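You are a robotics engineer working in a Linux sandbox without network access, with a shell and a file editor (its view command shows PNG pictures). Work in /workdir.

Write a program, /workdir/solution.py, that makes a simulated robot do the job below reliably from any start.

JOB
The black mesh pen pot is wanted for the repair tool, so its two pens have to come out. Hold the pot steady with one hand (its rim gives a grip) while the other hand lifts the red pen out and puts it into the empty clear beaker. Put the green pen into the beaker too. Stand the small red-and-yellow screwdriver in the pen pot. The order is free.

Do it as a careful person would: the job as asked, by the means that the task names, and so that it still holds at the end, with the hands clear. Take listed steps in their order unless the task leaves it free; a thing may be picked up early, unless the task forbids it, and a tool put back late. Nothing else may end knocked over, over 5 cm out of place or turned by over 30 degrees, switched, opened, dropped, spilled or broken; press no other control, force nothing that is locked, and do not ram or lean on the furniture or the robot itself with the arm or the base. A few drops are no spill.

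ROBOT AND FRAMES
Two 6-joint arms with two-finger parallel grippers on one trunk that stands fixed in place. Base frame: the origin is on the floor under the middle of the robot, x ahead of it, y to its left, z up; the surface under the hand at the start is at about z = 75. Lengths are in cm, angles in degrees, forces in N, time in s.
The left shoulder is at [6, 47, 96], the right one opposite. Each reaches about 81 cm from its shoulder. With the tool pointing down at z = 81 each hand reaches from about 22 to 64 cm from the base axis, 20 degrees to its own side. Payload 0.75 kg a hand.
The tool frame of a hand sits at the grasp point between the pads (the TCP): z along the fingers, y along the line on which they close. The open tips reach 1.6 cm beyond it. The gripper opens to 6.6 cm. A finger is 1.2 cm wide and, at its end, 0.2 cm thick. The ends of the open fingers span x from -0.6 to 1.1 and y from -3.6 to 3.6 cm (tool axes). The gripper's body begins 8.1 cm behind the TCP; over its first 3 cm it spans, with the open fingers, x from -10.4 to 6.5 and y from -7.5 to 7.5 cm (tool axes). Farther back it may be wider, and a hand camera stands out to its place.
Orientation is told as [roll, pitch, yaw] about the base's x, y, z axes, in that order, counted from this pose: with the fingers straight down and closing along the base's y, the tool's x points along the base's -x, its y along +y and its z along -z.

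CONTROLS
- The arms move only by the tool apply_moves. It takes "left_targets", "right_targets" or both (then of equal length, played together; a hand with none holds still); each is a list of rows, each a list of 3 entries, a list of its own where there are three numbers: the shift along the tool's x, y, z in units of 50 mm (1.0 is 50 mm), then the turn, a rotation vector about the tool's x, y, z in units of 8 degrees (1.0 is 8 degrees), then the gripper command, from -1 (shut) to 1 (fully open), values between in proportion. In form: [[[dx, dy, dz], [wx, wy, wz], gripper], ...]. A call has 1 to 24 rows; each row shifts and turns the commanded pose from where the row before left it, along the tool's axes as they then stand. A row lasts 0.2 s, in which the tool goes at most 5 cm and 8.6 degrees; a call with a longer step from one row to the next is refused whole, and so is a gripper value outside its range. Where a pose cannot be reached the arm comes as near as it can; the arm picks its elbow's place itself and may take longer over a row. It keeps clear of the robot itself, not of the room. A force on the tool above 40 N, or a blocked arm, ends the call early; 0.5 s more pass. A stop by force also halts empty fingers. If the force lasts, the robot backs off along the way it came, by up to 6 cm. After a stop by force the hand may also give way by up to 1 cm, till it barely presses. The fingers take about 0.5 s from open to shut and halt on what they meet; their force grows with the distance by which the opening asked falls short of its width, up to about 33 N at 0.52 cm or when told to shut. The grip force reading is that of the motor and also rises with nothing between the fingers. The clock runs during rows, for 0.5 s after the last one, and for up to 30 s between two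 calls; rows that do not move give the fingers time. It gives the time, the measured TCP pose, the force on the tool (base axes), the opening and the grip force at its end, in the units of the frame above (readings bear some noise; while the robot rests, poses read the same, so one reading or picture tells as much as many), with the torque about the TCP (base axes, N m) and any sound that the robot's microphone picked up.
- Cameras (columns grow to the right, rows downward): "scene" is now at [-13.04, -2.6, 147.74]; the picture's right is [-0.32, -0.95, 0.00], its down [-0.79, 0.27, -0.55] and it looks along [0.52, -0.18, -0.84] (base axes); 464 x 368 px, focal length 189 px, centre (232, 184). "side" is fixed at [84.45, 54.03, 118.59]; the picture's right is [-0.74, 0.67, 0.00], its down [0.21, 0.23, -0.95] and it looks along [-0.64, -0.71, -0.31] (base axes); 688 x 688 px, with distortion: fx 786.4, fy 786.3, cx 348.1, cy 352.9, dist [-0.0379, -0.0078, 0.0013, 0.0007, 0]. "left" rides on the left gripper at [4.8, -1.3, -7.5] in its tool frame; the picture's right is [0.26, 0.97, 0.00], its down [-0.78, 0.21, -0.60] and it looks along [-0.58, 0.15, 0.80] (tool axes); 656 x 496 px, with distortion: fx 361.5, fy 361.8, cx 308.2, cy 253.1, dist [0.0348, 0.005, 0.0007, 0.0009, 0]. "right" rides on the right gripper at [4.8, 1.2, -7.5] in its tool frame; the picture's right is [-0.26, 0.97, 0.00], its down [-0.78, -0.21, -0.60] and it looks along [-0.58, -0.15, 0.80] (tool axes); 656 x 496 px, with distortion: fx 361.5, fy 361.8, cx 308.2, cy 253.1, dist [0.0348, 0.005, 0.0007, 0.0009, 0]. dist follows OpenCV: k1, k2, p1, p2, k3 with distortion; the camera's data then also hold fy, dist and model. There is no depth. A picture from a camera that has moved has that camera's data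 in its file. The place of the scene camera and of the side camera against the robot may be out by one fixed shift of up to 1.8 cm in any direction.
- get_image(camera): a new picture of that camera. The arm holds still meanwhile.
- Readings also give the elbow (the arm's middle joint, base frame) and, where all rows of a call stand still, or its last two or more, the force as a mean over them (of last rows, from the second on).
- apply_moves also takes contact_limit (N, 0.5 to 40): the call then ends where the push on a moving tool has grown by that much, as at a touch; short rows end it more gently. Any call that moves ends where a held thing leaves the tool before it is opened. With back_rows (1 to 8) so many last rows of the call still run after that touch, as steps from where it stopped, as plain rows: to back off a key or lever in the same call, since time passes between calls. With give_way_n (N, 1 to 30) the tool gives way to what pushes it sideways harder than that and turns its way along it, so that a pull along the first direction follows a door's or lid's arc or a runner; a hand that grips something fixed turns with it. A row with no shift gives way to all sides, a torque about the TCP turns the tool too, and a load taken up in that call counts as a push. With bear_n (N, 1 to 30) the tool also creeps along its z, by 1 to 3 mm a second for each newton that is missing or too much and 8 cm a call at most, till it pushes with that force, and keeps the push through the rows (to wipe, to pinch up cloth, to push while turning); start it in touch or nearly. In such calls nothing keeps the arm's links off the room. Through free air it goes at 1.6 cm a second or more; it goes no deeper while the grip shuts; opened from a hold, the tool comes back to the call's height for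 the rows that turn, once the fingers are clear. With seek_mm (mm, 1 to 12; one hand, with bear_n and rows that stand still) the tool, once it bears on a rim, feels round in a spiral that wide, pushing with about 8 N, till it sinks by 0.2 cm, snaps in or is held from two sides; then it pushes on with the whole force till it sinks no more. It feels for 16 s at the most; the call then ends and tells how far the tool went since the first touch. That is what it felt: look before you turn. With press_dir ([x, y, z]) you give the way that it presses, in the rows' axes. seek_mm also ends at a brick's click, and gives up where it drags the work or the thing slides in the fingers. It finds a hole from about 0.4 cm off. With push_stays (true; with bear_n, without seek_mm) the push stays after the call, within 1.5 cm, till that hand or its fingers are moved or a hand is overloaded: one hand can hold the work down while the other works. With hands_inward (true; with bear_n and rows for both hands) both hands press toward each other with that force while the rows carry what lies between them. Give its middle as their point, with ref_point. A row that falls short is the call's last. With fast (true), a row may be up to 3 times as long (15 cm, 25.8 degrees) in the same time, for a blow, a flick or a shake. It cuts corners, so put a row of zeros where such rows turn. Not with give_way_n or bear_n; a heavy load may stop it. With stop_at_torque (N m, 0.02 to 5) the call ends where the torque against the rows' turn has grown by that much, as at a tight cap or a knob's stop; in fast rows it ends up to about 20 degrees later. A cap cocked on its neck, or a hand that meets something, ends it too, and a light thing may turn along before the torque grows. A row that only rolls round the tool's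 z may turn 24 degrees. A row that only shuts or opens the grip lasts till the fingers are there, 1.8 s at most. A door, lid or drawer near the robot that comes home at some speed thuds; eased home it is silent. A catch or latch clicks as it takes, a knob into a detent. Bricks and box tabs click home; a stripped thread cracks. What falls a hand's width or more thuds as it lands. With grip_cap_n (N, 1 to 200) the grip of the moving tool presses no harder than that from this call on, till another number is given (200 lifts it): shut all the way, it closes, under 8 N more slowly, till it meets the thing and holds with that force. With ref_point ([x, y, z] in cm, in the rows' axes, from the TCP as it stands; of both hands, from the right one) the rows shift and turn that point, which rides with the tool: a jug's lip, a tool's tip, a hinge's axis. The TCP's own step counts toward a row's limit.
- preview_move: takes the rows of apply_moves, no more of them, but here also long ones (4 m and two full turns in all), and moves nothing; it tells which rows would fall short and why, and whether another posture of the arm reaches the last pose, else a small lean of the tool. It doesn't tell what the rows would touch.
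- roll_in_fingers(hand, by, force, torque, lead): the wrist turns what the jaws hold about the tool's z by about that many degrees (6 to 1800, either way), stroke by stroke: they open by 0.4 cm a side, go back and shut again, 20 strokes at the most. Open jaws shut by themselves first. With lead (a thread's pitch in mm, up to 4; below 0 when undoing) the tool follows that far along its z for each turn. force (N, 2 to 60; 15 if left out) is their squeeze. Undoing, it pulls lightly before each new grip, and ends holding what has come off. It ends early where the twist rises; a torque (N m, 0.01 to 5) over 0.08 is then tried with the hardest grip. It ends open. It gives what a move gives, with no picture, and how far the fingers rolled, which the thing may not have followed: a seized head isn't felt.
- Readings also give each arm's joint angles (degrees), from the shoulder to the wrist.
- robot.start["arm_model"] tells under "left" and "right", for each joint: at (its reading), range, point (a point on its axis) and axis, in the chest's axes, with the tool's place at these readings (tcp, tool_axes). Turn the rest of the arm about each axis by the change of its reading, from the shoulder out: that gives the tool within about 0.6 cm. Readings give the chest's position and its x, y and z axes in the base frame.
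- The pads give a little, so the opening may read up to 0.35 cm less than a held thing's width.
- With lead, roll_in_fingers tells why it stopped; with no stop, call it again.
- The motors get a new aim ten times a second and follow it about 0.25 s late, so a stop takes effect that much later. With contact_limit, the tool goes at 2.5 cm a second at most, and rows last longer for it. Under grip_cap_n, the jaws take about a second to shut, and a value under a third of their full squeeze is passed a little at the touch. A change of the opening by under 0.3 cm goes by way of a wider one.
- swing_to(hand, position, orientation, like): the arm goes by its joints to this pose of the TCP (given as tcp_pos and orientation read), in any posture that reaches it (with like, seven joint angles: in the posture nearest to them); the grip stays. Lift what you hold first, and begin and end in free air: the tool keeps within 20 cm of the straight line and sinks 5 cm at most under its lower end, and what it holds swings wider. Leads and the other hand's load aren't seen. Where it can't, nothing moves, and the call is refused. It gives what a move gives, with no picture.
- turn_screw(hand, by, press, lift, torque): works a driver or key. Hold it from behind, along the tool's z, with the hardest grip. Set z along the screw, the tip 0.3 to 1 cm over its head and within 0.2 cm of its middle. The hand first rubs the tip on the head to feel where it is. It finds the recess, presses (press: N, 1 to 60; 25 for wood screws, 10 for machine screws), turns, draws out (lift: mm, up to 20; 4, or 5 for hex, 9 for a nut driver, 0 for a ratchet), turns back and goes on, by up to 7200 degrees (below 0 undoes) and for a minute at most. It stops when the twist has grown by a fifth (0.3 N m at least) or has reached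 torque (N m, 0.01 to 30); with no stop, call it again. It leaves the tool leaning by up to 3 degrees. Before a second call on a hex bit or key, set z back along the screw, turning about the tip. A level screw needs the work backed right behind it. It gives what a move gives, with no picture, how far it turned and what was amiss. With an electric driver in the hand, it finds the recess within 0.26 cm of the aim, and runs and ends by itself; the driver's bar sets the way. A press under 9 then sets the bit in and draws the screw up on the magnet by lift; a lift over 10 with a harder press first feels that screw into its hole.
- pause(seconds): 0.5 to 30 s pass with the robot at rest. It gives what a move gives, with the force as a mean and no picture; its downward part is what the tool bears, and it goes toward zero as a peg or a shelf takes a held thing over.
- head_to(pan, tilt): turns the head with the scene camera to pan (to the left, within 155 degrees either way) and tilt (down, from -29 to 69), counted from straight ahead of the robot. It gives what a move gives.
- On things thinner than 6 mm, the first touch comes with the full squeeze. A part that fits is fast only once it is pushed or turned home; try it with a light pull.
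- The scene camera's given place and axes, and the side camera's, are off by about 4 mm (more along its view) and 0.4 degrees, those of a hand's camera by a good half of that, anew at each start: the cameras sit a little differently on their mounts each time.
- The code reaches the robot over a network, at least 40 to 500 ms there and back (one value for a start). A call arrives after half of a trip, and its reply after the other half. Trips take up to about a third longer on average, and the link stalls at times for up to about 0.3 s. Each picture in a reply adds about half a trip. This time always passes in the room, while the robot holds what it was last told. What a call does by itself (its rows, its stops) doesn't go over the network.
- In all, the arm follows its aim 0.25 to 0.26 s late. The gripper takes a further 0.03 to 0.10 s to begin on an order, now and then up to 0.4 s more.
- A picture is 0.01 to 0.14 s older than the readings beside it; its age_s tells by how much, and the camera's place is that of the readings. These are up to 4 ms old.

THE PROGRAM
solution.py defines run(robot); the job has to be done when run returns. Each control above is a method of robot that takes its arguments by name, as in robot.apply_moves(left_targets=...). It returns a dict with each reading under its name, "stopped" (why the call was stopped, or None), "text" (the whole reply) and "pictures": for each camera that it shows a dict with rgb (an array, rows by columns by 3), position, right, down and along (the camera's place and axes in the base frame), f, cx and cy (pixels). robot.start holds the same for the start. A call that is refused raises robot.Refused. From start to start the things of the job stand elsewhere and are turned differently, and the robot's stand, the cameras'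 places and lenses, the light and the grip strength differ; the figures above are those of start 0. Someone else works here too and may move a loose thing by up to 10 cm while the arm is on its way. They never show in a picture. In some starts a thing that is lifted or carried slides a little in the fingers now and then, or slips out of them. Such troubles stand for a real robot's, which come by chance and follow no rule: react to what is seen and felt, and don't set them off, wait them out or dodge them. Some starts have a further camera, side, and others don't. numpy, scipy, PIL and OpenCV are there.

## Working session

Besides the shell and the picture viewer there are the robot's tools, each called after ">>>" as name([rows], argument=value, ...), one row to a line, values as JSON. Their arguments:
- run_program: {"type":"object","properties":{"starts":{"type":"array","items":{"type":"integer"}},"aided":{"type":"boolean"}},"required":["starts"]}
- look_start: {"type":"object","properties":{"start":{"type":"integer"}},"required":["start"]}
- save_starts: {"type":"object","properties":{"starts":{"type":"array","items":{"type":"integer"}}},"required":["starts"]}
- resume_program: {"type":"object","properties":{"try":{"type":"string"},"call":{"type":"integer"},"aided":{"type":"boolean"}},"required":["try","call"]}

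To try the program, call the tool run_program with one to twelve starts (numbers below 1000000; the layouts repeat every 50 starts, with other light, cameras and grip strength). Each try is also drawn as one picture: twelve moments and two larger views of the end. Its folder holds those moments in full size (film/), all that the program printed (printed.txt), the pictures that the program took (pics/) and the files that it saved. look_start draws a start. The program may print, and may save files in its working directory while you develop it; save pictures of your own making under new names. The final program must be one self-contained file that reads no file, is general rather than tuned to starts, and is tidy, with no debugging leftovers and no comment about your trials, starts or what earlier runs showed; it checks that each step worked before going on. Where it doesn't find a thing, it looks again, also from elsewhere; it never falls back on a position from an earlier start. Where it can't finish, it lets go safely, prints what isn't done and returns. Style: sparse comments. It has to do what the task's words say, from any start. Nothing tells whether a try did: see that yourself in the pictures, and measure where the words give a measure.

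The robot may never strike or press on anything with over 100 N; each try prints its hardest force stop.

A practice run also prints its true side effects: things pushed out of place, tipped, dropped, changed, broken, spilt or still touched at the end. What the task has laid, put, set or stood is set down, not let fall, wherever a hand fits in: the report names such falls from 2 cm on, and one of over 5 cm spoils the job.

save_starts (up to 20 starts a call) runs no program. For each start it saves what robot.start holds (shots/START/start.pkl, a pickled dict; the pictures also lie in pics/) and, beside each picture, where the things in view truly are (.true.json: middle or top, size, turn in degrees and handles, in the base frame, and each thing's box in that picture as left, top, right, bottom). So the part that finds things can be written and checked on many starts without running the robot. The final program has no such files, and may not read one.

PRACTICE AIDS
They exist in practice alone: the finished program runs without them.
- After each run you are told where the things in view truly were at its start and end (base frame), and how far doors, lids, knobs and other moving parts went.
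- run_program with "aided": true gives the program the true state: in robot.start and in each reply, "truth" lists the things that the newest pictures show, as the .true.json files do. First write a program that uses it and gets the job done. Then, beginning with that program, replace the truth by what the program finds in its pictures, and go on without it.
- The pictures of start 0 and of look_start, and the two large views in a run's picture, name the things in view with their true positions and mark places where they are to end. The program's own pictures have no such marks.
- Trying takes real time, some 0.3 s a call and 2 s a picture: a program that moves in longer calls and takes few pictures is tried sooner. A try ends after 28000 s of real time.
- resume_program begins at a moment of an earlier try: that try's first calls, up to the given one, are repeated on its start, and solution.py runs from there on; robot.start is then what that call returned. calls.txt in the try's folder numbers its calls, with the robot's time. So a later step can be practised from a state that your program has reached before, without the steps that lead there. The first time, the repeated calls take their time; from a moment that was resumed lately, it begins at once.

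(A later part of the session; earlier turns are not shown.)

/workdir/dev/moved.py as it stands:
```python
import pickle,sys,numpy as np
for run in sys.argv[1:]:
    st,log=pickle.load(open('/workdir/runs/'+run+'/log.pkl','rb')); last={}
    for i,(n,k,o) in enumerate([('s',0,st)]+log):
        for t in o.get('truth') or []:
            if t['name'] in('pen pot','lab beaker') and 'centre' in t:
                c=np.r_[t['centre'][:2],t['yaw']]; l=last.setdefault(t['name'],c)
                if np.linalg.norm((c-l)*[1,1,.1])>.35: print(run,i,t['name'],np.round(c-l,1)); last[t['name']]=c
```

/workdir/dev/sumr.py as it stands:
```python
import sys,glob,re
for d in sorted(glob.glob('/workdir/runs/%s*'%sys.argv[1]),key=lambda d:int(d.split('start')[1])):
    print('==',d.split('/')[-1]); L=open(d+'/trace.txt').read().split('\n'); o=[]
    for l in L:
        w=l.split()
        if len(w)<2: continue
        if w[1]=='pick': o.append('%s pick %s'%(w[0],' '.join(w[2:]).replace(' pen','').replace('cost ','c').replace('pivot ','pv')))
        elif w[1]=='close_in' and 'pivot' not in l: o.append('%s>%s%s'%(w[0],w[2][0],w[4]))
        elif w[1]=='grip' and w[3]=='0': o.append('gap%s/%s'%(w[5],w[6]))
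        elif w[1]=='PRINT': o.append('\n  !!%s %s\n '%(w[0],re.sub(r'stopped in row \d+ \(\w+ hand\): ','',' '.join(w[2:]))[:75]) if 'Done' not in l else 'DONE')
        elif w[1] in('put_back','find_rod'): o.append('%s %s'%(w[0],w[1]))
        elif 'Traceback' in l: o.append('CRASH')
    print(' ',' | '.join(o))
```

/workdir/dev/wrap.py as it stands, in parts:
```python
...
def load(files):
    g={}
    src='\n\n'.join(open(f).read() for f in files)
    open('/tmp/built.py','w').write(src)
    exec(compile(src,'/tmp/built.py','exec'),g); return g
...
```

>>> run_program(starts=[13], aided=true)

```text
start 13: the program ran to its end; ended at 451 s after 201 calls; force stops 0; side effects: none; picture: runs/022_start13/film.png
truly, at the start (base frame, cm): pen pot middle [29.8, 5.8, 79.9], turned -91.0 degrees; pen middle [28.9, 5.1, 81.4], turned -90.0 degrees; beaker top [30.7, 16.2, 75.4], turned -76.0 degrees; pen middle [30.8, 5.1, 81.4], turned -94.0 degrees; red screwdriver middle [53.1, -12.2, 75.7], turned -151.0 degrees; pen pot top [29.8, 5.8, 75.4], turned -91.0 degrees; thumb stick middle [42.6, -2.0, 78.2], turned to -0.0 degrees (shut 0.0, open 20.0); ribbon cable middle [45.4, -4.3, 77.7], turned to 0.1 degrees (shut 0.0, open 50.0); ribbon loop middle [47.1, -5.3, 78.1], turned to -0.0 degrees (shut 0.0, open 50.0); lab beaker middle [30.7, 16.4, 79.7], turned -76.0 degrees; flex contact pad middle [49.6, -7.6, 78.3], turned to 1.5 degrees (shut 0.0, open 50.0); worn battery pack middle [41.8, -4.4, 75.3], turned -34.0 degrees; thumb stick middle [48.7, 1.1, 78.3], turned to -0.0 degrees (shut 0.0, open 20.0); pair of tweezers middle [43.2, -19.9, 75.5], turned -134.0 degrees; swivel cap middle [47.9, -15.1, 75.8], turned to -0.0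 degrees (shut 0.0, open 360.0); opened gamepad middle [46.6, -1.6, 76.6], turned -90.0 degrees
truly, at the end (base frame, cm): pen pot middle [29.5, 6.0, 79.9], turned -90.0 degrees; pen middle [29.9, 15.9, 81.5], turned -147.0 degrees; beaker top [30.7, 16.2, 75.4], turned -76.0 degrees; pen middle [29.7, 14.7, 82.2], turned -125.0 degrees; red screwdriver middle [29.5, 6.0, 80.1], turned 115.0 degrees; pen pot top [29.5, 6.0, 75.4], turned -90.0 degrees; iron's power key middle [42.8, 41.6, 77.2], slid to -0.0 (shut 0.0, open 0.2); cordless soldering iron middle [42.8, 41.7, 76.2], turned -90.0 degrees; soldering tray middle [46.5, 41.0, 75.7], turned -90.0 degrees; green circuit board middle [49.2, 36.0, 75.6], turned -90.0 degrees; lab beaker middle [30.7, 16.4, 79.7], turned -76.0 degrees; swivel cap middle [28.3, 8.7, 85.2], turned to 0.9 degrees (shut 0.0, open 360.0); tweezer leg middle [42.8, -21.1, 75.5], turned to -0.0 degrees (shut 0.0, open 4.0); pair of tweezers middle [43.2, -19.9, 75.5], turned -134.0 degrees; inner frame middle [49.3, -19.3, 75.7], turned -123.0 degrees; blue circuit board middle [58.5, 39.0, 75.3], turned -90.0 degrees
truly, parts that move: thumb stick turns from 0 (shut) to 20 (open) degrees: -0 at the start, -0 to -0 on the way, -0 at the end; ribbon cable turns from 0 (shut) to 50 (open) degrees: 0.1 at the start, 0.1 to 0.1 on the way, 0.1 at the end; ribbon loop turns from 0 (shut) to 50 (open) degrees: -0 at the start, -0 to -0 on the way, -0 at the end; flex contact pad turns from 0 (shut) to 50 (open) degrees: 1.5 at the start, 1.5 to 1.6 on the way, 1.6 at the end; thumb stick turns from 0 (shut) to 20 (open) degrees: -0 at the start, -0 to -0 on the way, -0 at the end; swivel cap turns from 0 (shut) to 360 (open) degrees: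 -0 at the start, -0 to 0.9 on the way, 0.9 at the end; tweezer leg turns from 0 (shut) to 4 (open) degrees: -0 at the start, -0 to -0 on the way, -0 at the end; iron's power key slides from 0 (shut) to 2 (open) mm: -0 at the start, -0 to -0 on the way, -0 at the end
63 Setback: the green pen came along with the red pen.
201 Done: both pens are in the beaker and the screwdriver stands in the pen pot.
```

>>> run_program(starts=[38,23,33,35,36,39,0,1], aided=true)

```text
start 38: the program ran to its end; ended at 741 s after 401 calls; force stops 1, the hardest at 40 N; side effects: none; picture: runs/023_start38/film.png
truly, at the start (base frame, cm): pen pot middle [25.1, 5.9, 79.9], turned -92.0 degrees; pen middle [24.2, 5.2, 81.4], turned -91.0 degrees; beaker top [31.0, 29.7, 75.4], turned 17.0 degrees; pen middle [26.1, 5.2, 81.4], turned -95.0 degrees; red screwdriver middle [58.1, -7.2, 75.7], turned -151.0 degrees; pen pot top [25.1, 5.9, 75.4], turned -92.0 degrees; thumb stick middle [47.6, 3.0, 78.2], turned to -0.0 degrees (shut 0.0, open 20.0); ribbon cable middle [50.4, 0.7, 77.7], turned to 0.1 degrees (shut 0.0, open 50.0); ribbon loop middle [52.1, -0.3, 78.1], turned to -0.0 degrees (shut 0.0, open 50.0); worn battery pack middle [46.8, 0.6, 75.3], turned -34.0 degrees; flex contact pad middle [54.6, -2.7, 78.3], turned to 1.5 degrees (shut 0.0, open 50.0); lab beaker middle [30.8, 29.6, 79.7], turned 17.0 degrees; pair of tweezers middle [48.2, -14.9, 75.5], turned -134.0 degrees; tweezer leg middle [47.8, -16.1, 75.5], turned to -0.0 degrees (shut 0.0, open 4.0); opened gamepad middle [51.6, 3.3, 76.6], turned -90.0 degrees; thumb stick middle [53.7, 6.1, 78.3], turned to -0.0 degrees (shut 0.0, open 20.0)
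truly, at the end (base frame, cm): pen pot middle [23.4, 7.5, 79.9], turned -120.0 degrees; pen middle [16.3, 60.5, 75.6], turned -119.0 degrees; beaker top [31.0, 29.7, 75.4], turned 16.0 degrees; pen middle [30.2, 29.2, 81.5], turned -132.0 degrees; red screwdriver middle [23.7, 7.0, 79.9], turned 115.0 degrees; pen pot top [23.4, 7.5, 75.4], turned -120.0 degrees; lab beaker middle [30.8, 29.7, 79.7], turned 16.0 degrees; iron's power key middle [47.8, 46.6, 77.2], slid to -0.0 (shut 0.0, open 0.2); cordless soldering iron middle [47.8, 46.7, 76.2], turned -90.0 degrees; swivel cap middle [22.3, 10.0, 84.7], turned to 2.6 degrees (shut 0.0, open 360.0); green circuit board middle [54.2, 41.0, 75.6], turned -90.0 degrees; soldering tray middle [51.5, 46.0, 75.7], turned -90.0 degrees; red circuit board middle [46.5, -52.0, 75.3], turned -90.0 degrees; tweezer leg middle [47.8, -16.1, 75.5], turned to -0.0 degrees (shut 0.0, open 4.0); pair of tweezers middle [48.2, -14.9, 75.5], turned -134.0 degrees; test key middle [63.7, -42.4, 76.8], slid to -0.0 (shut 0.0, open 0.2)
truly, parts that move: thumb stick turns from 0 (shut) to 20 (open) degrees: -0 at the start, -0 to -0 on the way, -0 at the end; ribbon cable turns from 0 (shut) to 50 (open) degrees: 0.1 at the start, 0.1 to 0.1 on the way, 0.1 at the end; ribbon loop turns from 0 (shut) to 50 (open) degrees: -0 at the start, -0 to -0 on the way, -0 at the end; flex contact pad turns from 0 (shut) to 50 (open) degrees: 1.5 at the start, 1.5 to 1.5 on the way, 1.5 at the end; tweezer leg turns from 0 (shut) to 4 (open) degrees: -0 at the start, -0 to -0 on the way, -0 at the end; thumb stick turns from 0 (shut) to 20 (open) degrees: -0 at the start, -0 to -0 on the way, -0 at the end; iron's power key slides from 0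 (shut) to 2 (open) mm: -0 at the start, -0 to -0 on the way, -0 at the end; test key slides from 0 (shut) to 2 (open) mm: -0 at the start, -0 to -0 on the way, -0 at the end
109 Setback: the left arm stopped: stopped in row 10 (left hand): the force on the tool passed its limit at 40 N (
111 Setback: the left arm stopped: stopped in row 14 (left hand): the held thing left the tool; the commanded pose
112 Setback: the red pen is not in the fingers.
160 Setback: the red pen was not found.
201 Setback: the red pen was not found.
244 Setback: the red pen was not found.
285 Setback: the red pen was not found.
328 Setback: the red pen was not found.
357 Setback: the red pen is not where it was.
401 Not done: the red pen is not in the beaker.

start 23: the program ran to its end; ended at 281 s after 135 calls; force stops 0; side effects: none; picture: runs/023_start23/film.png
truly, at the start (base frame, cm): pen pot middle [27.3, -13.5, 79.9], turned -12.0 degrees; pen middle [27.8, -14.5, 81.4], turned -12.0 degrees; beaker top [31.9, 23.5, 75.4], turned 28.0 degrees; pen middle [28.2, -12.7, 81.4], turned -15.0 degrees; red screwdriver middle [58.1, -12.2, 75.7], turned -151.0 degrees; pen pot top [27.3, -13.5, 75.4], turned -12.0 degrees; pair of tweezers middle [48.2, -19.9, 75.5], turned -134.0 degrees; tweezer leg middle [47.8, -21.1, 75.5], turned to -0.0 degrees (shut 0.0, open 4.0); lab beaker middle [31.7, 23.4, 79.7], turned 28.0 degrees; thumb stick middle [47.6, -2.0, 78.2], turned to -0.0 degrees (shut 0.0, open 20.0); ribbon cable middle [50.4, -4.3, 77.7], turned to 0.1 degrees (shut 0.0, open 50.0); worn battery pack middle [46.8, -4.4, 75.3], turned -34.0 degrees; swivel cap middle [52.9, -15.1, 75.8], turned to -0.0 degrees (shut 0.0, open 360.0);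 inner frame middle [54.3, -19.3, 75.7], turned -123.0 degrees; thumb stick middle [53.7, 1.1, 78.3], turned to -0.0 degrees (shut 0.0, open 20.0); ribbon loop middle [52.1, -5.3, 78.1], turned to -0.0 degrees (shut 0.0, open 50.0)
truly, at the end (base frame, cm): pen pot middle [27.2, -13.3, 79.9], turned -10.0 degrees; pen middle [31.0, 22.8, 81.6], turned 176.0 degrees; beaker top [31.9, 23.5, 75.4], turned 28.0 degrees; pen middle [31.0, 23.9, 81.5], turned 176.0 degrees; red screwdriver middle [27.8, -13.6, 79.9], turned 140.0 degrees; pen pot top [27.2, -13.3, 75.4], turned -10.0 degrees; lab beaker middle [31.7, 23.4, 79.7], turned 28.0 degrees; swivel cap middle [25.2, -11.4, 84.7], turned to -0.8 degrees (shut 0.0, open 360.0); cordless soldering iron middle [47.8, 41.7, 76.2], turned -90.0 degrees; soldering tray middle [51.5, 41.0, 75.7], turned -90.0 degrees; tweezer leg middle [47.8, -21.1, 75.5], turned to -0.0 degrees (shut 0.0, open 4.0); pair of tweezers middle [48.2, -19.9, 75.5], turned -134.0 degrees; green circuit board middle [54.2, 36.0, 75.6], turned -90.0 degrees; inner frame middle [54.3, -19.3, 75.7], turned -123.0 degrees; red circuit board middle [46.5, -57.0, 75.3], turned -90.0 degrees; kitchen scale tare button middle [47.4, 61.5, 76.9], slid to -0.0 (shut 0.0, open 0.2)
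truly, parts that move: tweezer leg turns from 0 (shut) to 4 (open) degrees: -0 at the start, -0 to -0 on the way, -0 at the end; thumb stick turns from 0 (shut) to 20 (open) degrees: -0 at the start, -0 to -0 on the way, -0 at the end; ribbon cable turns from 0 (shut) to 50 (open) degrees: 0.1 at the start, 0.1 to 0.1 on the way, 0.1 at the end; swivel cap turns from 0 (shut) to 360 (open) degrees: -0 at the start, -0.8 to 0.4 on the way, -0.8 at the end; thumb stick turns from 0 (shut) to 20 (open) degrees: -0 at the start, -0 to -0 on the way, -0 at the end; ribbon loop turns from 0 (shut) to 50 (open) degrees: -0 at the start, -0 to -0 on the way, -0 at the end; flex contact pad turns from 0 (shut) to 50 (open) degrees: 1.5 at the start, 1.5 to 1.5 on the way, 1.5 at the end; flex tail turns from 0 (shut) to 50 (open) degrees: -0 at the start, -0 to -0 on the way, -0 at the end
42 Setback: the green pen is not where it was.
85 Setback: the red pen is not where it was.
135 Done: both pens are in the beaker and the screwdriver stands in the pen pot.

start 33: the program ran to its end; ended at 290 s after 139 calls; force stops 0; side effects: none; picture: runs/023_start33/film.png
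truly, at the start (base frame, cm): pen pot middle [32.1, -7.3, 79.9], turned -112.0 degrees; pen middle [31.0, -7.7, 81.4], turned -111.0 degrees; beaker top [32.6, 12.1, 75.4], turned 149.0 degrees; pen middle [32.8, -8.3, 81.4], turned -115.0 degrees; red screwdriver middle [63.1, -12.2, 75.7], turned -151.0 degrees; pen pot top [32.1, -7.3, 75.4], turned -112.0 degrees; lab beaker middle [32.8, 12.0, 79.7], turned 149.0 degrees; thumb stick middle [52.6, -2.0, 78.2], turned to -0.0 degrees (shut 0.0, open 20.0); worn battery pack middle [51.8, -4.4, 75.3], turned -34.0 degrees; thumb stick middle [58.7, 1.1, 78.3], turned to -0.0 degrees (shut 0.0, open 20.0); ribbon cable middle [55.4, -4.3, 77.7], turned to 0.1 degrees (shut 0.0, open 50.0); opened gamepad middle [56.6, -1.6, 76.6], turned -90.0 degrees; ribbon loop middle [57.1, -5.3, 78.1], turned to -0.0 degrees (shut 0.0, open 50.0); flex tail middle [62.3, -2.4, 78.4], turned to -0.0 degrees (shut 0.0, open 50.0); flex contact pad middle [59.6, -7.6, 78.3], turned to 1.5 degrees (shut 0.0, open 50.0); key board middle [60.6, -4.1, 77.2], turned -90.0 degrees
truly, at the end (base frame, cm): pen pot middle [32.1, -7.1, 79.9], turned -110.0 degrees; pen middle [34.5, 11.9, 82.1], turned -16.0 degrees; beaker top [32.6, 12.1, 75.4], turned 149.0 degrees; pen middle [33.2, 12.8, 81.6], turned 14.0 degrees; red screwdriver middle [32.7, -7.2, 79.8], turned -178.0 degrees; pen pot top [32.1, -7.1, 75.4], turned -110.0 degrees; swivel cap middle [29.4, -7.4, 84.7], turned to -2.2 degrees (shut 0.0, open 360.0); cordless soldering iron middle [52.8, 41.7, 76.2], turned -90.0 degrees; lab beaker middle [32.7, 12.0, 79.7], turned 149.0 degrees; pair of tweezers middle [53.2, -19.9, 75.5], turned -134.0 degrees; tweezer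 leg middle [52.8, -21.1, 75.5], turned to -0.0 degrees (shut 0.0, open 4.0); soldering tray middle [56.5, 41.0, 75.7], turned -90.0 degrees; green circuit board middle [59.2, 36.0, 75.6], turned -90.0 degrees
truly, parts that move: thumb stick turns from 0 (shut) to 20 (open) degrees: -0 at the start, -0 to -0 on the way, -0 at the end; thumb stick turns from 0 (shut) to 20 (open) degrees: -0 at the start, -0 to -0 on the way, -0 at the end; ribbon cable turns from 0 (shut) to 50 (open) degrees: 0.1 at the start, 0.1 to 0.1 on the way, 0.1 at the end; ribbon loop turns from 0 (shut) to 50 (open) degrees: -0 at the start, -0 to -0 on the way, -0 at the end; flex tail turns from 0 (shut) to 50 (open) degrees: -0 at the start, -0 to -0 on the way, -0 at the end; flex contact pad turns from 0 (shut) to 50 (open) degrees: 1.5 at the start, 1.5 to 1.6 on the way, 1.6 at the end; tweezer leg turns from 0 (shut) to 4 (open) degrees: -0 at the start, -0 to -0 on the way, -0 at the end; thumb stick turns from 0 (shut) to 20 (open) degrees: -0 at the start, -0 to -0 on the way, -0 at the end
139 Done: both pens are in the beaker and the screwdriver stands in the pen pot.

start 35: the program ran to its end; ended at 324 s after 166 calls; force stops 0; side effects: none; picture: runs/023_start35/film.png
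truly, at the start (base frame, cm): pen pot middle [27.6, -9.8, 79.9], turned -132.0 degrees; pen middle [26.5, -9.8, 81.4], turned -132.0 degrees; beaker top [33.7, 6.5, 75.4], turned 91.0 degrees; pen middle [27.9, -11.0, 81.4], turned -135.0 degrees; red screwdriver middle [53.1, -12.2, 75.7], turned -151.0 degrees; pen pot top [27.6, -9.8, 75.4], turned -132.0 degrees; lab beaker middle [33.7, 6.3, 79.7], turned 91.0 degrees; thumb stick middle [42.6, -2.0, 78.2], turned to -0.0 degrees (shut 0.0, open 20.0); ribbon cable middle [45.4, -4.3, 77.7], turned to 0.1 degrees (shut 0.0, open 50.0); thumb stick middle [48.7, 1.1, 78.3], turned to -0.0 degrees (shut 0.0, open 20.0); worn battery pack middle [41.8, -4.4, 75.3], turned -34.0 degrees; tweezer leg middle [42.8, -21.1, 75.5], turned to -0.0 degrees (shut 0.0, open 4.0); ribbon loop middle [47.1, -5.3, 78.1], turned to -0.0 degrees (shut 0.0, open 50.0); pair of tweezers middle [43.2, -19.9, 75.5], turned -134.0 degrees; opened gamepad middle [46.6, -1.6, 76.6], turned -90.0 degrees; inner frame middle [49.3, -19.3, 75.7], turned -123.0 degrees
truly, at the end (base frame, cm): pen pot middle [28.1, -10.1, 79.9], turned -129.0 degrees; pen middle [33.9, 6.2, 81.8], turned -52.0 degrees; beaker top [33.7, 6.5, 75.4], turned 91.0 degrees; pen middle [34.4, 5.3, 81.4], turned -104.0 degrees; red screwdriver middle [28.5, -10.7, 79.9], turned 134.0 degrees; pen pot top [28.1, -10.1, 75.4], turned -129.0 degrees; cordless soldering iron middle [42.8, 41.7, 76.2], turned -90.0 degrees; soldering tray middle [46.5, 41.0, 75.7], turned -90.0 degrees; green circuit board middle [49.2, 36.0, 75.6], turned -90.0 degrees; tweezer leg middle [42.8, -21.1, 75.5], turned to -0.0 degrees (shut 0.0, open 4.0); pair of tweezers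 middle [43.2, -19.9, 75.5], turned -134.0 degrees; swivel cap middle [26.2, -8.3, 84.8], turned to 0.6 degrees (shut 0.0, open 360.0); inner frame middle [49.3, -19.3, 75.7], turned -123.0 degrees; test key middle [58.7, -47.4, 76.8], slid to -0.0 (shut 0.0, open 0.2); red circuit board middle [41.5, -57.0, 75.3], turned -90.0 degrees; blue circuit board middle [58.5, 39.0, 75.3], turned -90.0 degrees
truly, parts that move: thumb stick turns from 0 (shut) to 20 (open) degrees: -0 at the start, -0 to -0 on the way, -0 at the end; ribbon cable turns from 0 (shut) to 50 (open) degrees: 0.1 at the start, 0.1 to 0.1 on the way, 0.1 at the end; thumb stick turns from 0 (shut) to 20 (open) degrees: -0 at the start, -0 to -0 on the way, -0 at the end; tweezer leg turns from 0 (shut) to 4 (open) degrees: -0 at the start, -0 to -0 on the way, -0 at the end; ribbon loop turns from 0 (shut) to 50 (open) degrees: -0 at the start, -0 to -0 on the way, -0 at the end; flex contact pad turns from 0 (shut) to 50 (open) degrees: 1.5 at the start, 1.5 to 1.5 on the way, 1.5 at the end; flex tail turns from 0 (shut) to 50 (open) degrees: -0 at the start, -0 to -0 on the way, -0 at the end; iron's power key slides from 0 (shut) to 2 (open) mm: -0 at the start, -0 to -0 on the way, -0 at the end
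166 Done: both pens are in the beaker and the screwdriver stands in the pen pot.

start 36: the program ran to its end; ended at 395 s after 172 calls; force stops 0; side effects: none; picture: runs/023_start36/film.png
truly, at the start (base frame, cm): pen pot middle [24.2, -16.3, 79.9], turned -163.0 degrees; pen middle [23.2, -15.7, 81.4], turned -163.0 degrees; beaker top [23.4, 8.6, 75.4], turned -2.0 degrees; pen middle [23.8, -17.4, 81.4], turned -166.0 degrees; red screwdriver middle [53.1, -12.2, 75.7], turned -151.0 degrees; pen pot top [24.2, -16.3, 75.4], turned -163.0 degrees; thumb stick middle [42.6, -2.0, 78.2], turned to -0.0 degrees (shut 0.0, open 20.0); lab beaker middle [23.2, 8.6, 79.7], turned -2.0 degrees; ribbon cable middle [45.4, -4.3, 77.7], turned to 0.1 degrees (shut 0.0, open 50.0); thumb stick middle [48.7, 1.1, 78.3], turned to -0.0 degrees (shut 0.0, open 20.0); ribbon loop middle [47.1, -5.3, 78.1], turned to -0.0 degrees (shut 0.0, open 50.0); opened gamepad middle [46.6, -1.6, 76.6], turned -90.0 degrees; worn battery pack middle [41.8, -4.4, 75.3], turned -34.0 degrees; flex contact pad middle [49.6, -7.6, 78.3], turned to 1.5 degrees (shut 0.0, open 50.0); flex tail middle [52.3, -2.4, 78.4], turned to -0.0 degrees (shut 0.0, open 50.0); key board middle [50.6, -4.1, 77.2], turned -90.0 degrees
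truly, at the end (base frame, cm): pen pot middle [24.4, -16.3, 79.9], turned -162.0 degrees; pen middle [24.1, 8.2, 81.5], turned -76.0 degrees; beaker top [23.7, 9.0, 75.4], turned -4.0 degrees; pen middle [22.9, 10.5, 81.8], turned -176.0 degrees; red screwdriver middle [24.5, -17.0, 79.8], turned 56.0 degrees; pen pot top [24.4, -16.3, 75.4], turned -162.0 degrees; iron's power key middle [42.8, 41.6, 77.2], slid to -0.0 (shut 0.0, open 0.2); swivel cap middle [26.4, -14.3, 84.8], turned to 9.4 degrees (shut 0.0, open 360.0); cordless soldering iron middle [42.8, 41.7, 76.2], turned -90.0 degrees; soldering tray middle [46.5, 41.0, 75.7], turned -90.0 degrees; green circuit board middle [49.2, 36.0, 75.6], turned -90.0 degrees; tweezer leg middle [42.8, -21.1, 75.5], turned to -0.0 degrees (shut 0.0, open 4.0); pair of tweezers middle [43.2, -19.9, 75.5], turned -134.0 degrees; inner frame middle [49.3, -19.3, 75.7], turned -123.0 degrees; blue circuit board middle [58.5, 39.0, 75.3], turned -90.0 degrees; test key middle [58.7, -47.4, 76.8], slid to -0.0 (shut 0.0, open 0.2)
truly, parts that move: thumb stick turns from 0 (shut) to 20 (open) degrees: -0 at the start, -0 to -0 on the way, -0 at the end; ribbon cable turns from 0 (shut) to 50 (open) degrees: 0.1 at the start, 0.1 to 0.1 on the way, 0.1 at the end; thumb stick turns from 0 (shut) to 20 (open) degrees: -0 at the start, -0 to -0 on the way, -0 at the end; ribbon loop turns from 0 (shut) to 50 (open) degrees: -0 at the start, -0 to -0 on the way, -0 at the end; flex contact pad turns from 0 (shut) to 50 (open) degrees: 1.5 at the start, 1.5 to 1.6 on the way, 1.6 at the end; flex tail turns from 0 (shut) to 50 (open) degrees: -0 at the start, -0 to -0 on the way, -0 at the end; tweezer leg turns from 0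 (shut) to 4 (open) degrees: -0 at the start, -0 to -0 on the way, -0 at the end; iron's power key slides from 0 (shut) to 2 (open) mm: -0 at the start, -0 to -0 on the way, -0 at the end
33 Setback: no free pose to look from.
172 Done: both pens are in the beaker and the screwdriver stands in the pen pot.

start 39: the program ran to its end; ended at 280 s after 154 calls; force stops 0; side effects: none; picture: runs/023_start39/film.png
truly, at the start (base frame, cm): pen pot middle [31.0, -18.4, 79.9], turned -11.0 degrees; pen middle [31.6, -19.4, 81.4], turned -10.0 degrees; beaker top [26.2, 20.8, 75.4], turned -94.0 degrees; pen middle [31.9, -17.6, 81.4], turned -14.0 degrees; red screwdriver middle [53.1, -12.2, 75.7], turned -151.0 degrees; pen pot top [31.0, -18.4, 75.4], turned -11.0 degrees; thumb stick middle [42.6, -2.0, 78.2], turned to -0.0 degrees (shut 0.0, open 20.0); ribbon cable middle [45.4, -4.3, 77.7], turned to 0.1 degrees (shut 0.0, open 50.0); worn battery pack middle [41.8, -4.4, 75.3], turned -34.0 degrees; ribbon loop middle [47.1, -5.3, 78.1], turned to -0.0 degrees (shut 0.0, open 50.0); lab beaker middle [26.2, 21.0, 79.7], turned -94.0 degrees; thumb stick middle [48.7, 1.1, 78.3], turned to -0.0 degrees (shut 0.0, open 20.0); opened gamepad middle [46.6, -1.6, 76.6], turned -90.0 degrees; flex contact pad middle [49.6, -7.6, 78.3], turned to 1.5 degrees (shut 0.0, open 50.0); flex tail middle [52.3, -2.4, 78.4], turned to -0.0 degrees (shut 0.0, open 50.0); key board middle [50.6, -4.1, 77.2], turned -90.0 degrees
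truly, at the end (base frame, cm): pen pot middle [30.5, -18.4, 79.9], turned -6.0 degrees; pen middle [25.6, 20.2, 81.6], turned -97.0 degrees; beaker top [26.2, 20.8, 75.4], turned -94.0 degrees; pen middle [27.0, 19.4, 82.0], turned -94.0 degrees; red screwdriver middle [29.7, -18.2, 80.2], turned 144.0 degrees; pen pot top [30.5, -18.4, 75.4], turned -6.0 degrees; swivel cap middle [27.5, -16.7, 85.6], turned to -0.1 degrees (shut 0.0, open 360.0); cordless soldering iron middle [42.8, 41.7, 76.2], turned -90.0 degrees; lab beaker middle [26.2, 21.0, 79.7], turned -94.0 degrees; soldering tray middle [46.5, 41.0, 75.7], turned -90.0 degrees; green circuit board middle [49.2, 36.0, 75.6], turned -90.0 degrees; tweezer leg middle [42.8, -21.1, 75.5], turned to -0.0 degrees (shut 0.0, open 4.0); pair of tweezers middle [43.2, -19.9, 75.5], turned -134.0 degrees; inner frame middle [49.3, -19.3, 75.7], turned -123.0 degrees; test key middle [58.7, -47.4, 76.8], slid to -0.0 (shut 0.0, open 0.2); blue circuit board middle [58.5, 39.0, 75.3], turned -90.0 degrees
truly, parts that move: thumb stick turns from 0 (shut) to 20 (open) degrees: -0 at the start, -0 to -0 on the way, -0 at the end; ribbon cable turns from 0 (shut) to 50 (open) degrees: 0.1 at the start, 0.1 to 0.1 on the way, 0.1 at the end; ribbon loop turns from 0 (shut) to 50 (open) degrees: -0 at the start, -0 to -0 on the way, -0 at the end; thumb stick turns from 0 (shut) to 20 (open) degrees: -0 at the start, -0 to -0 on the way, -0 at the end; flex contact pad turns from 0 (shut) to 50 (open) degrees: 1.5 at the start, 1.5 to 1.5 on the way, 1.5 at the end; flex tail turns from 0 (shut) to 50 (open) degrees: -0 at the start, -0 to -0 on the way, -0 at the end; tweezer leg turns from 0 (shut) to 4 (open)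 degrees: -0 at the start, -0 to -0 on the way, -0 at the end; swivel cap turns from 0 (shut) to 360 (open) degrees: -0 at the start, -0.1 to -0 on the way, -0.1 at the end
154 Done: both pens are in the beaker and the screwdriver stands in the pen pot.

start 0: the program ran to its end; ended at 346 s after 166 calls; force stops 0; side effects: none; picture: runs/023_start0/film.png
truly, at the start (base frame, cm): pen pot middle [23.3, -1.8, 79.9], turned 169.0 degrees; pen middle [22.7, -0.8, 81.4], turned 169.0 degrees; beaker top [33.5, 9.8, 75.4], turned 55.0 degrees; pen middle [22.4, -2.6, 81.4], turned 166.0 degrees; red screwdriver middle [53.1, -12.2, 75.7], turned -151.0 degrees; pen pot top [23.3, -1.8, 75.4], turned 169.0 degrees; lab beaker middle [33.4, 9.7, 79.7], turned 55.0 degrees; thumb stick middle [42.6, -2.0, 78.2], turned to -0.0 degrees (shut 0.0, open 20.0); ribbon cable middle [45.4, -4.3, 77.7], turned to 0.1 degrees (shut 0.0, open 50.0); ribbon loop middle [47.1, -5.3, 78.1], turned to -0.0 degrees (shut 0.0, open 50.0); thumb stick middle [48.7, 1.1, 78.3], turned to -0.0 degrees (shut 0.0, open 20.0); worn battery pack middle [41.8, -4.4, 75.3], turned -34.0 degrees; pair of tweezers middle [43.2, -19.9, 75.5], turned -134.0 degrees; opened gamepad middle [46.6, -1.6, 76.6], turned -90.0 degrees; flex contact pad middle [49.6, -7.6, 78.3], turned to 1.5 degrees (shut 0.0, open 50.0); tweezer leg middle [42.8, -21.1, 75.5], turned to -0.0 degrees (shut 0.0, open 4.0)
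truly, at the end (base frame, cm): pen pot middle [23.7, -2.0, 79.9], turned 178.0 degrees; pen middle [32.2, 8.5, 82.0], turned -144.0 degrees; beaker top [33.5, 9.8, 75.4], turned 55.0 degrees; pen middle [33.5, 12.3, 82.5], turned 104.0 degrees; red screwdriver middle [22.9, -1.8, 80.2], turned 178.0 degrees; pen pot top [23.7, -2.0, 75.4], turned 178.0 degrees; cordless soldering iron middle [42.8, 41.7, 76.2], turned -90.0 degrees; soldering tray middle [46.5, 41.0, 75.7], turned -90.0 degrees; green circuit board middle [49.2, 36.0, 75.6], turned -90.0 degrees; tweezer leg middle [42.8, -21.1, 75.5], turned to -0.0 degrees (shut 0.0, open 4.0); pair of tweezers middle [43.2, -19.9, 75.5], turned -134.0 degrees; inner frame middle [49.3, -19.3, 75.7], turned -123.0 degrees; lab beaker middle [33.4, 9.6, 79.7], turned 55.0 degrees; test key middle [58.7, -47.4, 76.8], slid to -0.0 (shut 0.0, open 0.2); red circuit board middle [41.5, -57.0, 75.3], turned -90.0 degrees; blue circuit board middle [58.5, 39.0, 75.3], turned -90.0 degrees
truly, parts that move: thumb stick turns from 0 (shut) to 20 (open) degrees: -0 at the start, -0 to -0 on the way, -0 at the end; ribbon cable turns from 0 (shut) to 50 (open) degrees: 0.1 at the start, 0.1 to 0.1 on the way, 0.1 at the end; ribbon loop turns from 0 (shut) to 50 (open) degrees: -0 at the start, -0 to -0 on the way, -0 at the end; thumb stick turns from 0 (shut) to 20 (open) degrees: -0 at the start, -0 to -0 on the way, -0 at the end; flex contact pad turns from 0 (shut) to 50 (open) degrees: 1.5 at the start, 1.5 to 1.6 on the way, 1.6 at the end; tweezer leg turns from 0 (shut) to 4 (open) degrees: -0 at the start, -0 to -0 on the way, -0 at the end; iron's power key slides from 0 (shut) to 2 (open) mm: -0 at the start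, -0 to -0 on the way, -0 at the end; swivel cap turns from 0 (shut) to 360 (open) degrees: -0 at the start, -0.9 to 1 on the way, 0.9 at the end
166 Done: both pens are in the beaker and the screwdriver stands in the pen pot.

start 1: the program ran to its end; ended at 430 s after 228 calls; force stops 0; side effects: none; picture: runs/023_start1/film.png
truly, at the start (base frame, cm): pen pot middle [29.0, 2.4, 79.9], turned 70.0 degrees; pen middle [30.1, 2.8, 81.4], turned 71.0 degrees; beaker top [33.0, 25.7, 75.4], turned 29.0 degrees; pen middle [28.3, 3.4, 81.4], turned 67.0 degrees; red screwdriver middle [53.1, -12.2, 75.7], turned -151.0 degrees; pen pot top [29.0, 2.4, 75.4], turned 70.0 degrees; lab beaker middle [32.8, 25.6, 79.7], turned 29.0 degrees; thumb stick middle [42.6, -2.0, 78.2], turned to -0.0 degrees (shut 0.0, open 20.0); ribbon cable middle [45.4, -4.3, 77.7], turned to 0.1 degrees (shut 0.0, open 50.0); worn battery pack middle [41.8, -4.4, 75.3], turned -34.0 degrees; ribbon loop middle [47.1, -5.3, 78.1], turned to -0.0 degrees (shut 0.0, open 50.0); flex contact pad middle [49.6, -7.7, 78.3], turned to 1.5 degrees (shut 0.0, open 50.0); thumb stick middle [48.7, 1.1, 78.3], turned to -0.0 degrees (shut 0.0, open 20.0); pair of tweezers middle [43.2, -19.9, 75.5], turned -134.0 degrees; opened gamepad middle [46.6, -1.7, 76.6], turned -90.0 degrees; tweezer leg middle [42.8, -21.1, 75.5], turned to -0.0 degrees (shut 0.0, open 4.0)
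truly, at the end (base frame, cm): pen pot middle [28.7, 2.9, 79.9], turned 73.0 degrees; pen middle [34.1, 27.0, 82.0], turned 52.0 degrees; beaker top [33.0, 25.7, 75.4], turned 29.0 degrees; pen middle [32.7, 26.5, 81.6], turned 83.0 degrees; red screwdriver middle [27.9, 3.3, 80.3], turned 166.0 degrees; pen pot top [28.7, 2.9, 75.4], turned 73.0 degrees; lab beaker middle [32.8, 25.6, 79.7], turned 29.0 degrees; iron's power key middle [42.8, 41.6, 77.2], slid to -0.0 (shut 0.0, open 0.2); cordless soldering iron middle [42.8, 41.7, 76.2], turned -90.0 degrees; soldering tray middle [46.5, 41.0, 75.7], turned -90.0 degrees; green circuit board middle [49.2, 36.0, 75.6], turned -90.0 degrees; tweezer leg middle [42.8, -21.1, 75.5], turned to -0.0 degrees (shut 0.0, open 4.0); pair of tweezers middle [43.2, -19.9, 75.5], turned -134.0 degrees; inner frame middle [49.3, -19.4, 75.7], turned -123.0 degrees; blue circuit board middle [58.5, 39.0, 75.3], turned -90.0 degrees; red circuit board middle [41.5, -57.0, 75.3], turned -90.0 degrees
truly, parts that move: thumb stick turns from 0 (shut) to 20 (open) degrees: -0 at the start, -0 to -0 on the way, -0 at the end; ribbon cable turns from 0 (shut) to 50 (open) degrees: 0.1 at the start, 0.1 to 0.1 on the way, 0.1 at the end; ribbon loop turns from 0 (shut) to 50 (open) degrees: -0 at the start, -0 to -0 on the way, -0 at the end; flex contact pad turns from 0 (shut) to 50 (open) degrees: 1.5 at the start, 1.5 to 1.7 on the way, 1.7 at the end; thumb stick turns from 0 (shut) to 20 (open) degrees: -0 at the start, -0 to -0 on the way, -0 at the end; tweezer leg turns from 0 (shut) to 4 (open) degrees: -0 at the start, -0 to -0 on the way, -0 at the end; iron's power key slides from 0 (shut) to 2 (open) mm: -0 at the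 start, -0 to -0 on the way, -0 at the end; swivel cap turns from 0 (shut) to 360 (open) degrees: -0 at the start, -0.2 to 11.9 on the way, 11.8 at the end
41 Setback: something is in the way of the left hand.
60 Setback: the left arm stopped: stopped in row 13 (left hand): the held thing left the tool; the commanded pose
61 Setback: the green pen is not in the fingers.
126 Setback: the green pen is not where it was.
228 Done: both pens are in the beaker and the screwdriver stands in the pen pot.
```

```bash
cd /workdir; python dev/sumr.py 023
```

```text
== 023_start0
  13 find_rod | 20>r3.4 | gap0.48/13.3 | 38 pick left red c1.7 s 11.8 pv11 | gap0.78/33.0 | 58>l0.6 | 76 pick left green c1.8 s 12.0 pv12 | gap0.74/32.8 | 102>l1.3 | 121 find_rod | 126 pick right screwdriver c3.5 s 9.6 pv67 | gap1.11/33.0 | 151>r1.1 | 164 put_back | 164 put_back | DONE
== 023_start1
  9 find_rod | 15>r3.5 | gap0.62/27.0 | 27 pick left red c6.2 s 12.0 pv9 | 
  !!41 Setback: something is in the way of the left hand.
  | 44 pick left green c2.5 s 11.9 pv19 | gap0.71/33.3 | 
  !!60 Setback: the left arm stopped: the held thing left the tool; the commanded 
  | 
  !!61 Setback: the green pen is not in the fingers.
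  | 67 pick left red c1.4 s 11.9 pv11 | gap0.76/32.8 | 85>l0.5 | 99 find_rod | 118 pick left green c4.2 s 11.1 pv60 | 
  !!126 Setback: the green pen is not where it was.
  | 127 find_rod | 143 pick left green c5.5 s 11.8 pv-67 | gap0.78/32.5 | 172>l1.0 | 184 find_rod | 190 pick right screwdriver c3.0 s 9.5 pv68 | gap1.08/33.3 | 213>r0.8 | 227 put_back | 227 put_back | DONE
== 023_start23
  19 find_rod | 26>r11.3 | gap0.59/13.1 | 39 pick left green c17.9 s 12.1 pv58 | 
  !!42 Setback: the green pen is not where it was.
  | 45 pick left green c17.1 s 12.0 pv-64 | gap0.79/21.0 | 65>l0.7 | 
  !!85 Setback: the red pen is not where it was.
  | 87 find_rod | 97 find_rod | 102 pick right screwdriver c4.1 s 9.5 pv-67 | gap1.12/21.1 | 122>r1.3 | 134 put_back | 134 put_back | DONE
== 023_start33
  13 find_rod | 20>r11.7 | gap0.74/24.0 | 34 pick left red c10.8 s 12.2 pv-57 | gap0.74/33.6 | 55>l0.7 | 69 pick left green c6.6 s 12.1 pv-61 | gap0.78/33.3 | 85>l0.8 | 99 find_rod | 105 pick right screwdriver c4.7 s 9.6 pv-66 | gap1.08/33.3 | 126>r0.9 | 138 put_back | 138 put_back | DONE
== 023_start35
  13 find_rod | 21>l10.1 | gap0.62/26.1 | 34 pick right green c6.3 s 12.2 pv18 | gap0.78/32.4 | 57>r0.5 | 75>l10.5 | gap0.62/14.2 | 87 pick right red c4.0 s 12.2 pv13 | gap0.73/32.9 | 106>r2.4 | 124 find_rod | 130 pick right screwdriver c4.0 s 9.3 pv-68 | gap1.08/33.1 | 153>r2.1 | 165 put_back | 165 put_back | DONE
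== 023_start36
  13 find_rod | 21>l9.8 | gap0.58/11.1 | 
  !!33 Setback: no free pose to look from.
  | 41>r11.5 | gap0.85/16.6 | 56 pick left red c7.7 s 12.1 pv-43 | gap0.79/23.0 | 76>l0.5 | 90 pick left green c7.2 s 12.2 pv-53 | gap0.76/23.1 | 112>l2.2 | 130 find_rod | 136 pick right screwdriver c4.1 s 9.4 pv67 | gap1.13/22.9 | 159>r1.0 | 170 put_back | 170 put_back | DONE
== 023_start38
  15 find_rod | 21>r11.6 | gap0.42/13.4 | 35 pick left green c10.3 s 12.1 pv-64 | gap0.8/32.6 | 54>l0.7 | 77>r12.0 | gap0.53/13.4 | 95 pick left red c11.5 s 12.2 pv-63 | gap0.8/32.7 | 
  !!109 Setback: the left arm stopped: the force on the tool passed its limit at 40
  | 
  !!111 Setback: the left arm stopped: the held thing left the tool; the commanded 
  | 
  !!112 Setback: the red pen is not in the fingers.
  | 114 find_rod | 
  !!160 Setback: the red pen was not found.
  | 160 find_rod | 
  !!201 Setback: the red pen was not found.
  | 201 find_rod | 
  !!244 Setback: the red pen was not found.
  | 244 find_rod | 
  !!285 Setback: the red pen was not found.
  | 285 find_rod | 
  !!328 Setback: the red pen was not found.
  | 328 find_rod | 354 pick right red c12.3 s 9.5 pv68 | 
  !!357 Setback: the red pen is not where it was.
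  | 357 find_rod | 361 pick right screwdriver c4.2 s 9.6 pv68 | gap1.06/29.9 | 384>r1.0 | 399 put_back | 399 put_back | 
  !!401 Not done: the red pen is not in the beaker.
 
== 023_start39
  13 find_rod | 21>l7.2 | gap0.65/25.8 | 34 pick right red c5.0 s 12.0 pv23 | gap0.81/33.0 | 54>r1.4 | 72 pick right green c3.2 s 12.2 pv22 | gap0.78/33.2 | 97>r2.2 | 114 find_rod | 119 pick right screwdriver c4.1 s 9.6 pv-68 | gap1.11/32.9 | 140>r1.4 | 153 put_back | 153 put_back | DONE
```

```bash
cd /workdir; awk '$1>=88 && $1<=114' runs/023_start38/trace.txt | cut -c1-190; python dev/moved.py 023_start38 | head -30
```

```text
88       glide right [28.77  7.4  86.97] err [-0.07 -0.04  0.02] F [3.1, 2.5, 5.2] gap 2.58
89       glide right [28.56  7.58 86.26] err [-0.09  0.   -0.04] F [-9.9, -15.9, 2.8] gap 2.58
90       glide right [28.36  7.75 85.55] err [ 0.08 -0.12 -0.1 ] F [-2.2, -5.7, 4.8] gap 2.58
91       glide right [28.15  7.93 84.85] err [0.   0.11 0.2 ] F [1.3, 0.8, 4.1] gap 2.58
92       grip right 0 gap 0.53 13.4
92 look_into left pen pot 
95     pen pot  q [0.84] [25.58  6.2  75.38] d [0.14 0.68 0.52] tilt [ 1.7 -0.3 -2.1]
95     red pen q 0.77 [25.14  9.2  75.92] [ 0.05 -0.55  0.83]
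95 pick left red pen cost 11.5 s 12.2 pivot -63
96 close_in left cost 11.5 s 12.2 pivot -63 
97     pen pot  q [0.92] [25.66  6.04 75.47] d [ 0.08 -0.16  0.28] tilt [ 3.  -1.2 -1.2]
97     track 1 red pen q 0.82 tool shift [-0.03 -0.05  0.1 ]
97     track 1 red pen q 0.84 tool shift [-0.    0.01 -0.01]
98       glide left [23.99  0.78 91.22] err [-0.02  0.17 -0.41] F [-1.5, -10.3, -7.2] gap 4.6
99       grip left 1.6 gap 1.6 0.1
100       glide left [24.36  1.61 89.44] err [-0.01 -0.24  0.21] F [0.0, -0.3, 5.2] gap 1.6
101       glide left [24.36  1.61 89.44] err [-0.07  0.01 -0.2 ] F [0.2, 0.0, 3.1] gap 1.6
102       glide left [24.36  1.61 89.44] err [ 0.07  0.2  -0.04] F [-1.4, 9.6, 1.3] gap 1.6
103       glide left [24.55  2.07 88.74] err [-0.06 -0.17  0.22] F [-1.2, -3.2, 4.3] gap 1.6
104       glide left [24.67  2.33 88.08] err [-0.04 -0.02  0.08] F [-0.8, -1.1, 5.1] gap 1.6
105       glide left [24.79  2.59 87.42] err [ 0.    0.06 -0.07] F [-1.7, -2.7, 5.1] gap 1.6
106       glide left [24.91  2.84 86.76] err [ 0.06  0.04 -0.04] F [-1.0, 5.0, 3.8] gap 1.6
107       grip left 0 gap 0.8 32.7
108       glide left [25.1   1.98 90.25] err [-0.01  0.08 -0.2 ] F [1.3, -0.8, -9.6] gap 0.8
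109   [call 109 apply_moves stopped in row 10 (left hand): the force on the tool passed its limit at 40 N (the readings are from after the stop) (hand on the other arm); the commanded pose i
109 PRINT Setback: the left arm stopped: stopped in row 10 (left hand): the force on the tool passed its limit at 40 N (the readings are from after the stop) (hand on the other arm); the com
109 stand left
110     held red pen cover 50 s 12.3 pv -64
111   [call 111 apply_moves stopped in row 14 (left hand): the held thing left the tool; the commanded pose is now the measured one ['heard: thud, thud', 'stopped in row 14 (left hand): the 
111 PRINT Setback: the left arm stopped: stopped in row 14 (left hand): the held thing left the tool; the commanded pose is now the measured one.
111 stand left
112 PRINT Setback: the red pen is not in the fingers.
112 release_pot
113       grip right 2.6 gap 2.55 0.0
114       glide right [29.34  6.79 89.03] err [0.1  0.22 0.71] F [15.3, 23.4, -4.0] gap 2.55
114 find_rod  red pen
023_start38 33 pen pot [-0.2 -0.4 -5. ]
023_start38 92 pen pot [0.4 0.  5. ]
023_start38 109 pen pot [ 0.3  0.4 -3. ]
023_start38 111 pen pot [-0.8  0.6 -7. ]
023_start38 113 pen pot [ -1.4   1.  -18. ]
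```

```bash
cd /workdir; python - <<'E'
import pickle,numpy as np
st,log=pickle.load(open('runs/023_start38/log.pkl','rb'))
for i in range(105,114):
    n,k,o=log[i]
    if n=='apply_moves':
        rows=k.get('left_targets') or k.get('right_targets')
        print(i+1,len(rows),'L',o['left_tcp_pos'],o['left_orientation'],o['left_joint angles'],'\n     R',o['right_tcp_pos'],o['right_orientation'],o['right_joint angles'],o['right_ft_force'])
print(log[108][2]['text'][:600])
print(np.round(np.array([r[0]+r[1] for r in log[108][1]['left_targets']]),2))
E
ls runs/023_start38/film; cat runs/023_start38/calls.txt | sed -n 105,113p | cut -c1-150
```

```text
106 4 L [24.97, 2.88, 86.72] [-30.1, 37.9, 125.1] [83.5, 26.8, 0.0, 104.3, -62.2, 51.8, -98.7] 
     R [28.06, 8.08, 84.63] [3.2, -42.3, 134.1] [55.1, 54.2, 0.0, 54.0, 44.6, 72.6, -94.5] [-1.2, -2.9, 4.0]
107 6 L [24.99, 2.88, 86.7] [-30.2, 37.9, 125.0] [83.5, 26.9, 0.0, 104.3, -62.4, 51.7, -98.6] 
     R [28.05, 8.08, 84.62] [3.2, -42.3, 134.1] [55.1, 54.2, 0.0, 54.0, 44.6, 72.6, -94.5] [-1.2, -1.8, 3.4]
108 10 L [25.09, 2.06, 90.05] [-30.0, 37.7, 125.6] [83.5, 24.4, 0.0, 100.5, -57.9, 55.1, -105.4] 
     R [28.04, 8.09, 84.63] [3.3, -42.3, 134.1] [55.1, 54.2, 0.0, 54.0, 44.6, 72.6, -94.5] [-0.3, -1.6, 3.5]
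109 11 L [25.18, 1.64, 93.55] [-30.0, 32.1, 128.3] [82.8, 23.9, 0.0, 91.5, -47.8, 64.1, -118.5] 
     R [28.57, 8.02, 87.22] [2.9, -43.4, 133.0] [54.5, 51.8, 0.0, 53.9, 45.3, 73.7, -92.9] [-5.4, -6.7, -0.1]
111 24 L [24.77, 17.1, 102.05] [-12.5, 12.3, -170.5] [66.2, 4.7, 0.0, 93.5, -14.8, 91.2, -102.0] 
     R [28.46, 8.09, 87.21] [3.0, -43.3, 133.0] [54.6, 51.9, 0.0, 53.7, 45.2, 73.8, -92.6] [-11.3, -17.4, -2.0]
113 6 L [24.81, 17.05, 102.02] [-12.5, 12.4, -170.6] [66.3, 4.8, 0.0, 93.5, -15.0, 91.1, -102.0] 
     R [28.47, 8.1, 87.24] [2.9, -43.4, 133.1] [54.6, 51.9, 0.0, 53.7, 45.2, 73.8, -92.7] [-4.6, -5.9, 0.4]
114 5 L [24.81, 17.05, 102.0] [-12.5, 12.5, -170.6] [66.3, 4.8, 0.0, 93.5, -15.0, 91.0, -102.0] 
     R [29.44, 7.01, 89.74] [1.7, -43.4, 133.9] [53.2, 48.8, 0.0, 54.8, 44.8, 75.5, -92.8] [15.3, 23.4, -4.0]
t: 213.5
left_tcp_pos: [25.18, 1.64, 93.55]
left_orientation: [-30.0, 32.1, 128.3]
left_ft_force: [0.4, -9.0, 2.1]
left_moment: [0.23, 0.09, 0.25]
left_finger_gap: 0.76
left_grasp_force: 33.0
left_joint angles: [82.8, 23.9, 0.0, 91.5, -47.8, 64.1, -118.5]
left_elbow: [8.19, 29.61, 121.0]
right_tcp_pos: [28.57, 8.02, 87.22]
right_orientation: [2.9, -43.4, 133.0]
right_ft_force: [-5.4, -6.7, -0.1]
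right_moment: [0.07, 0.13, 0.01]
right_finger_gap: 0.53
right_grasp_force: 13.1
right_joint angles: [54.5, 51.8, 0.0, 53.9, 45.3, 73.7, -92.9]
right_elbow: [21.81, -24.8, 109.91]
left joints allow a tu
[[ 0.15 -0.04 -0.12 -0.    0.    0.  ]
 [ 0.15 -0.04 -0.12 -0.    0.    0.  ]
 [ 0.15 -0.04 -0.12 -0.    0.    0.  ]
 [ 0.15 -0.04 -0.12 -0.    0.    0.  ]
 [ 0.15 -0.04 -0.12 -0.    0.    0.  ]
 [ 0.15 -0.04 -0.12 -0.    0.    0.  ]
 [ 0.15 -0.04 -0.12 -0.    0.    0.  ]
 [ 0.15 -0.04 -0.12 -0.    0.    0.  ]
 [ 0.15 -0.04 -0.12 -0.    0.    0.  ]
 [ 0.    0.    0.    0.    0.    0.  ]
 [ 0.    0.    0.    0.    0.    0.  ]]
00_0s.png
01_24s.png
02_74s.png
03_101s.png
04_127s.png
05_182s.png
06_231s.png
07_324s.png
08_403s.png
09_500s.png
10_699s.png
11_741s.png
105 204.8 s apply_moves
106 206.3 s apply_moves
107 208.3 s apply_moves
108 210.9 s apply_moves
109 213.5 s apply_moves
110 213.6 s get_image
111 217.9 s apply_moves
112 218.0 s get_image
113 220.1 s apply_moves
```

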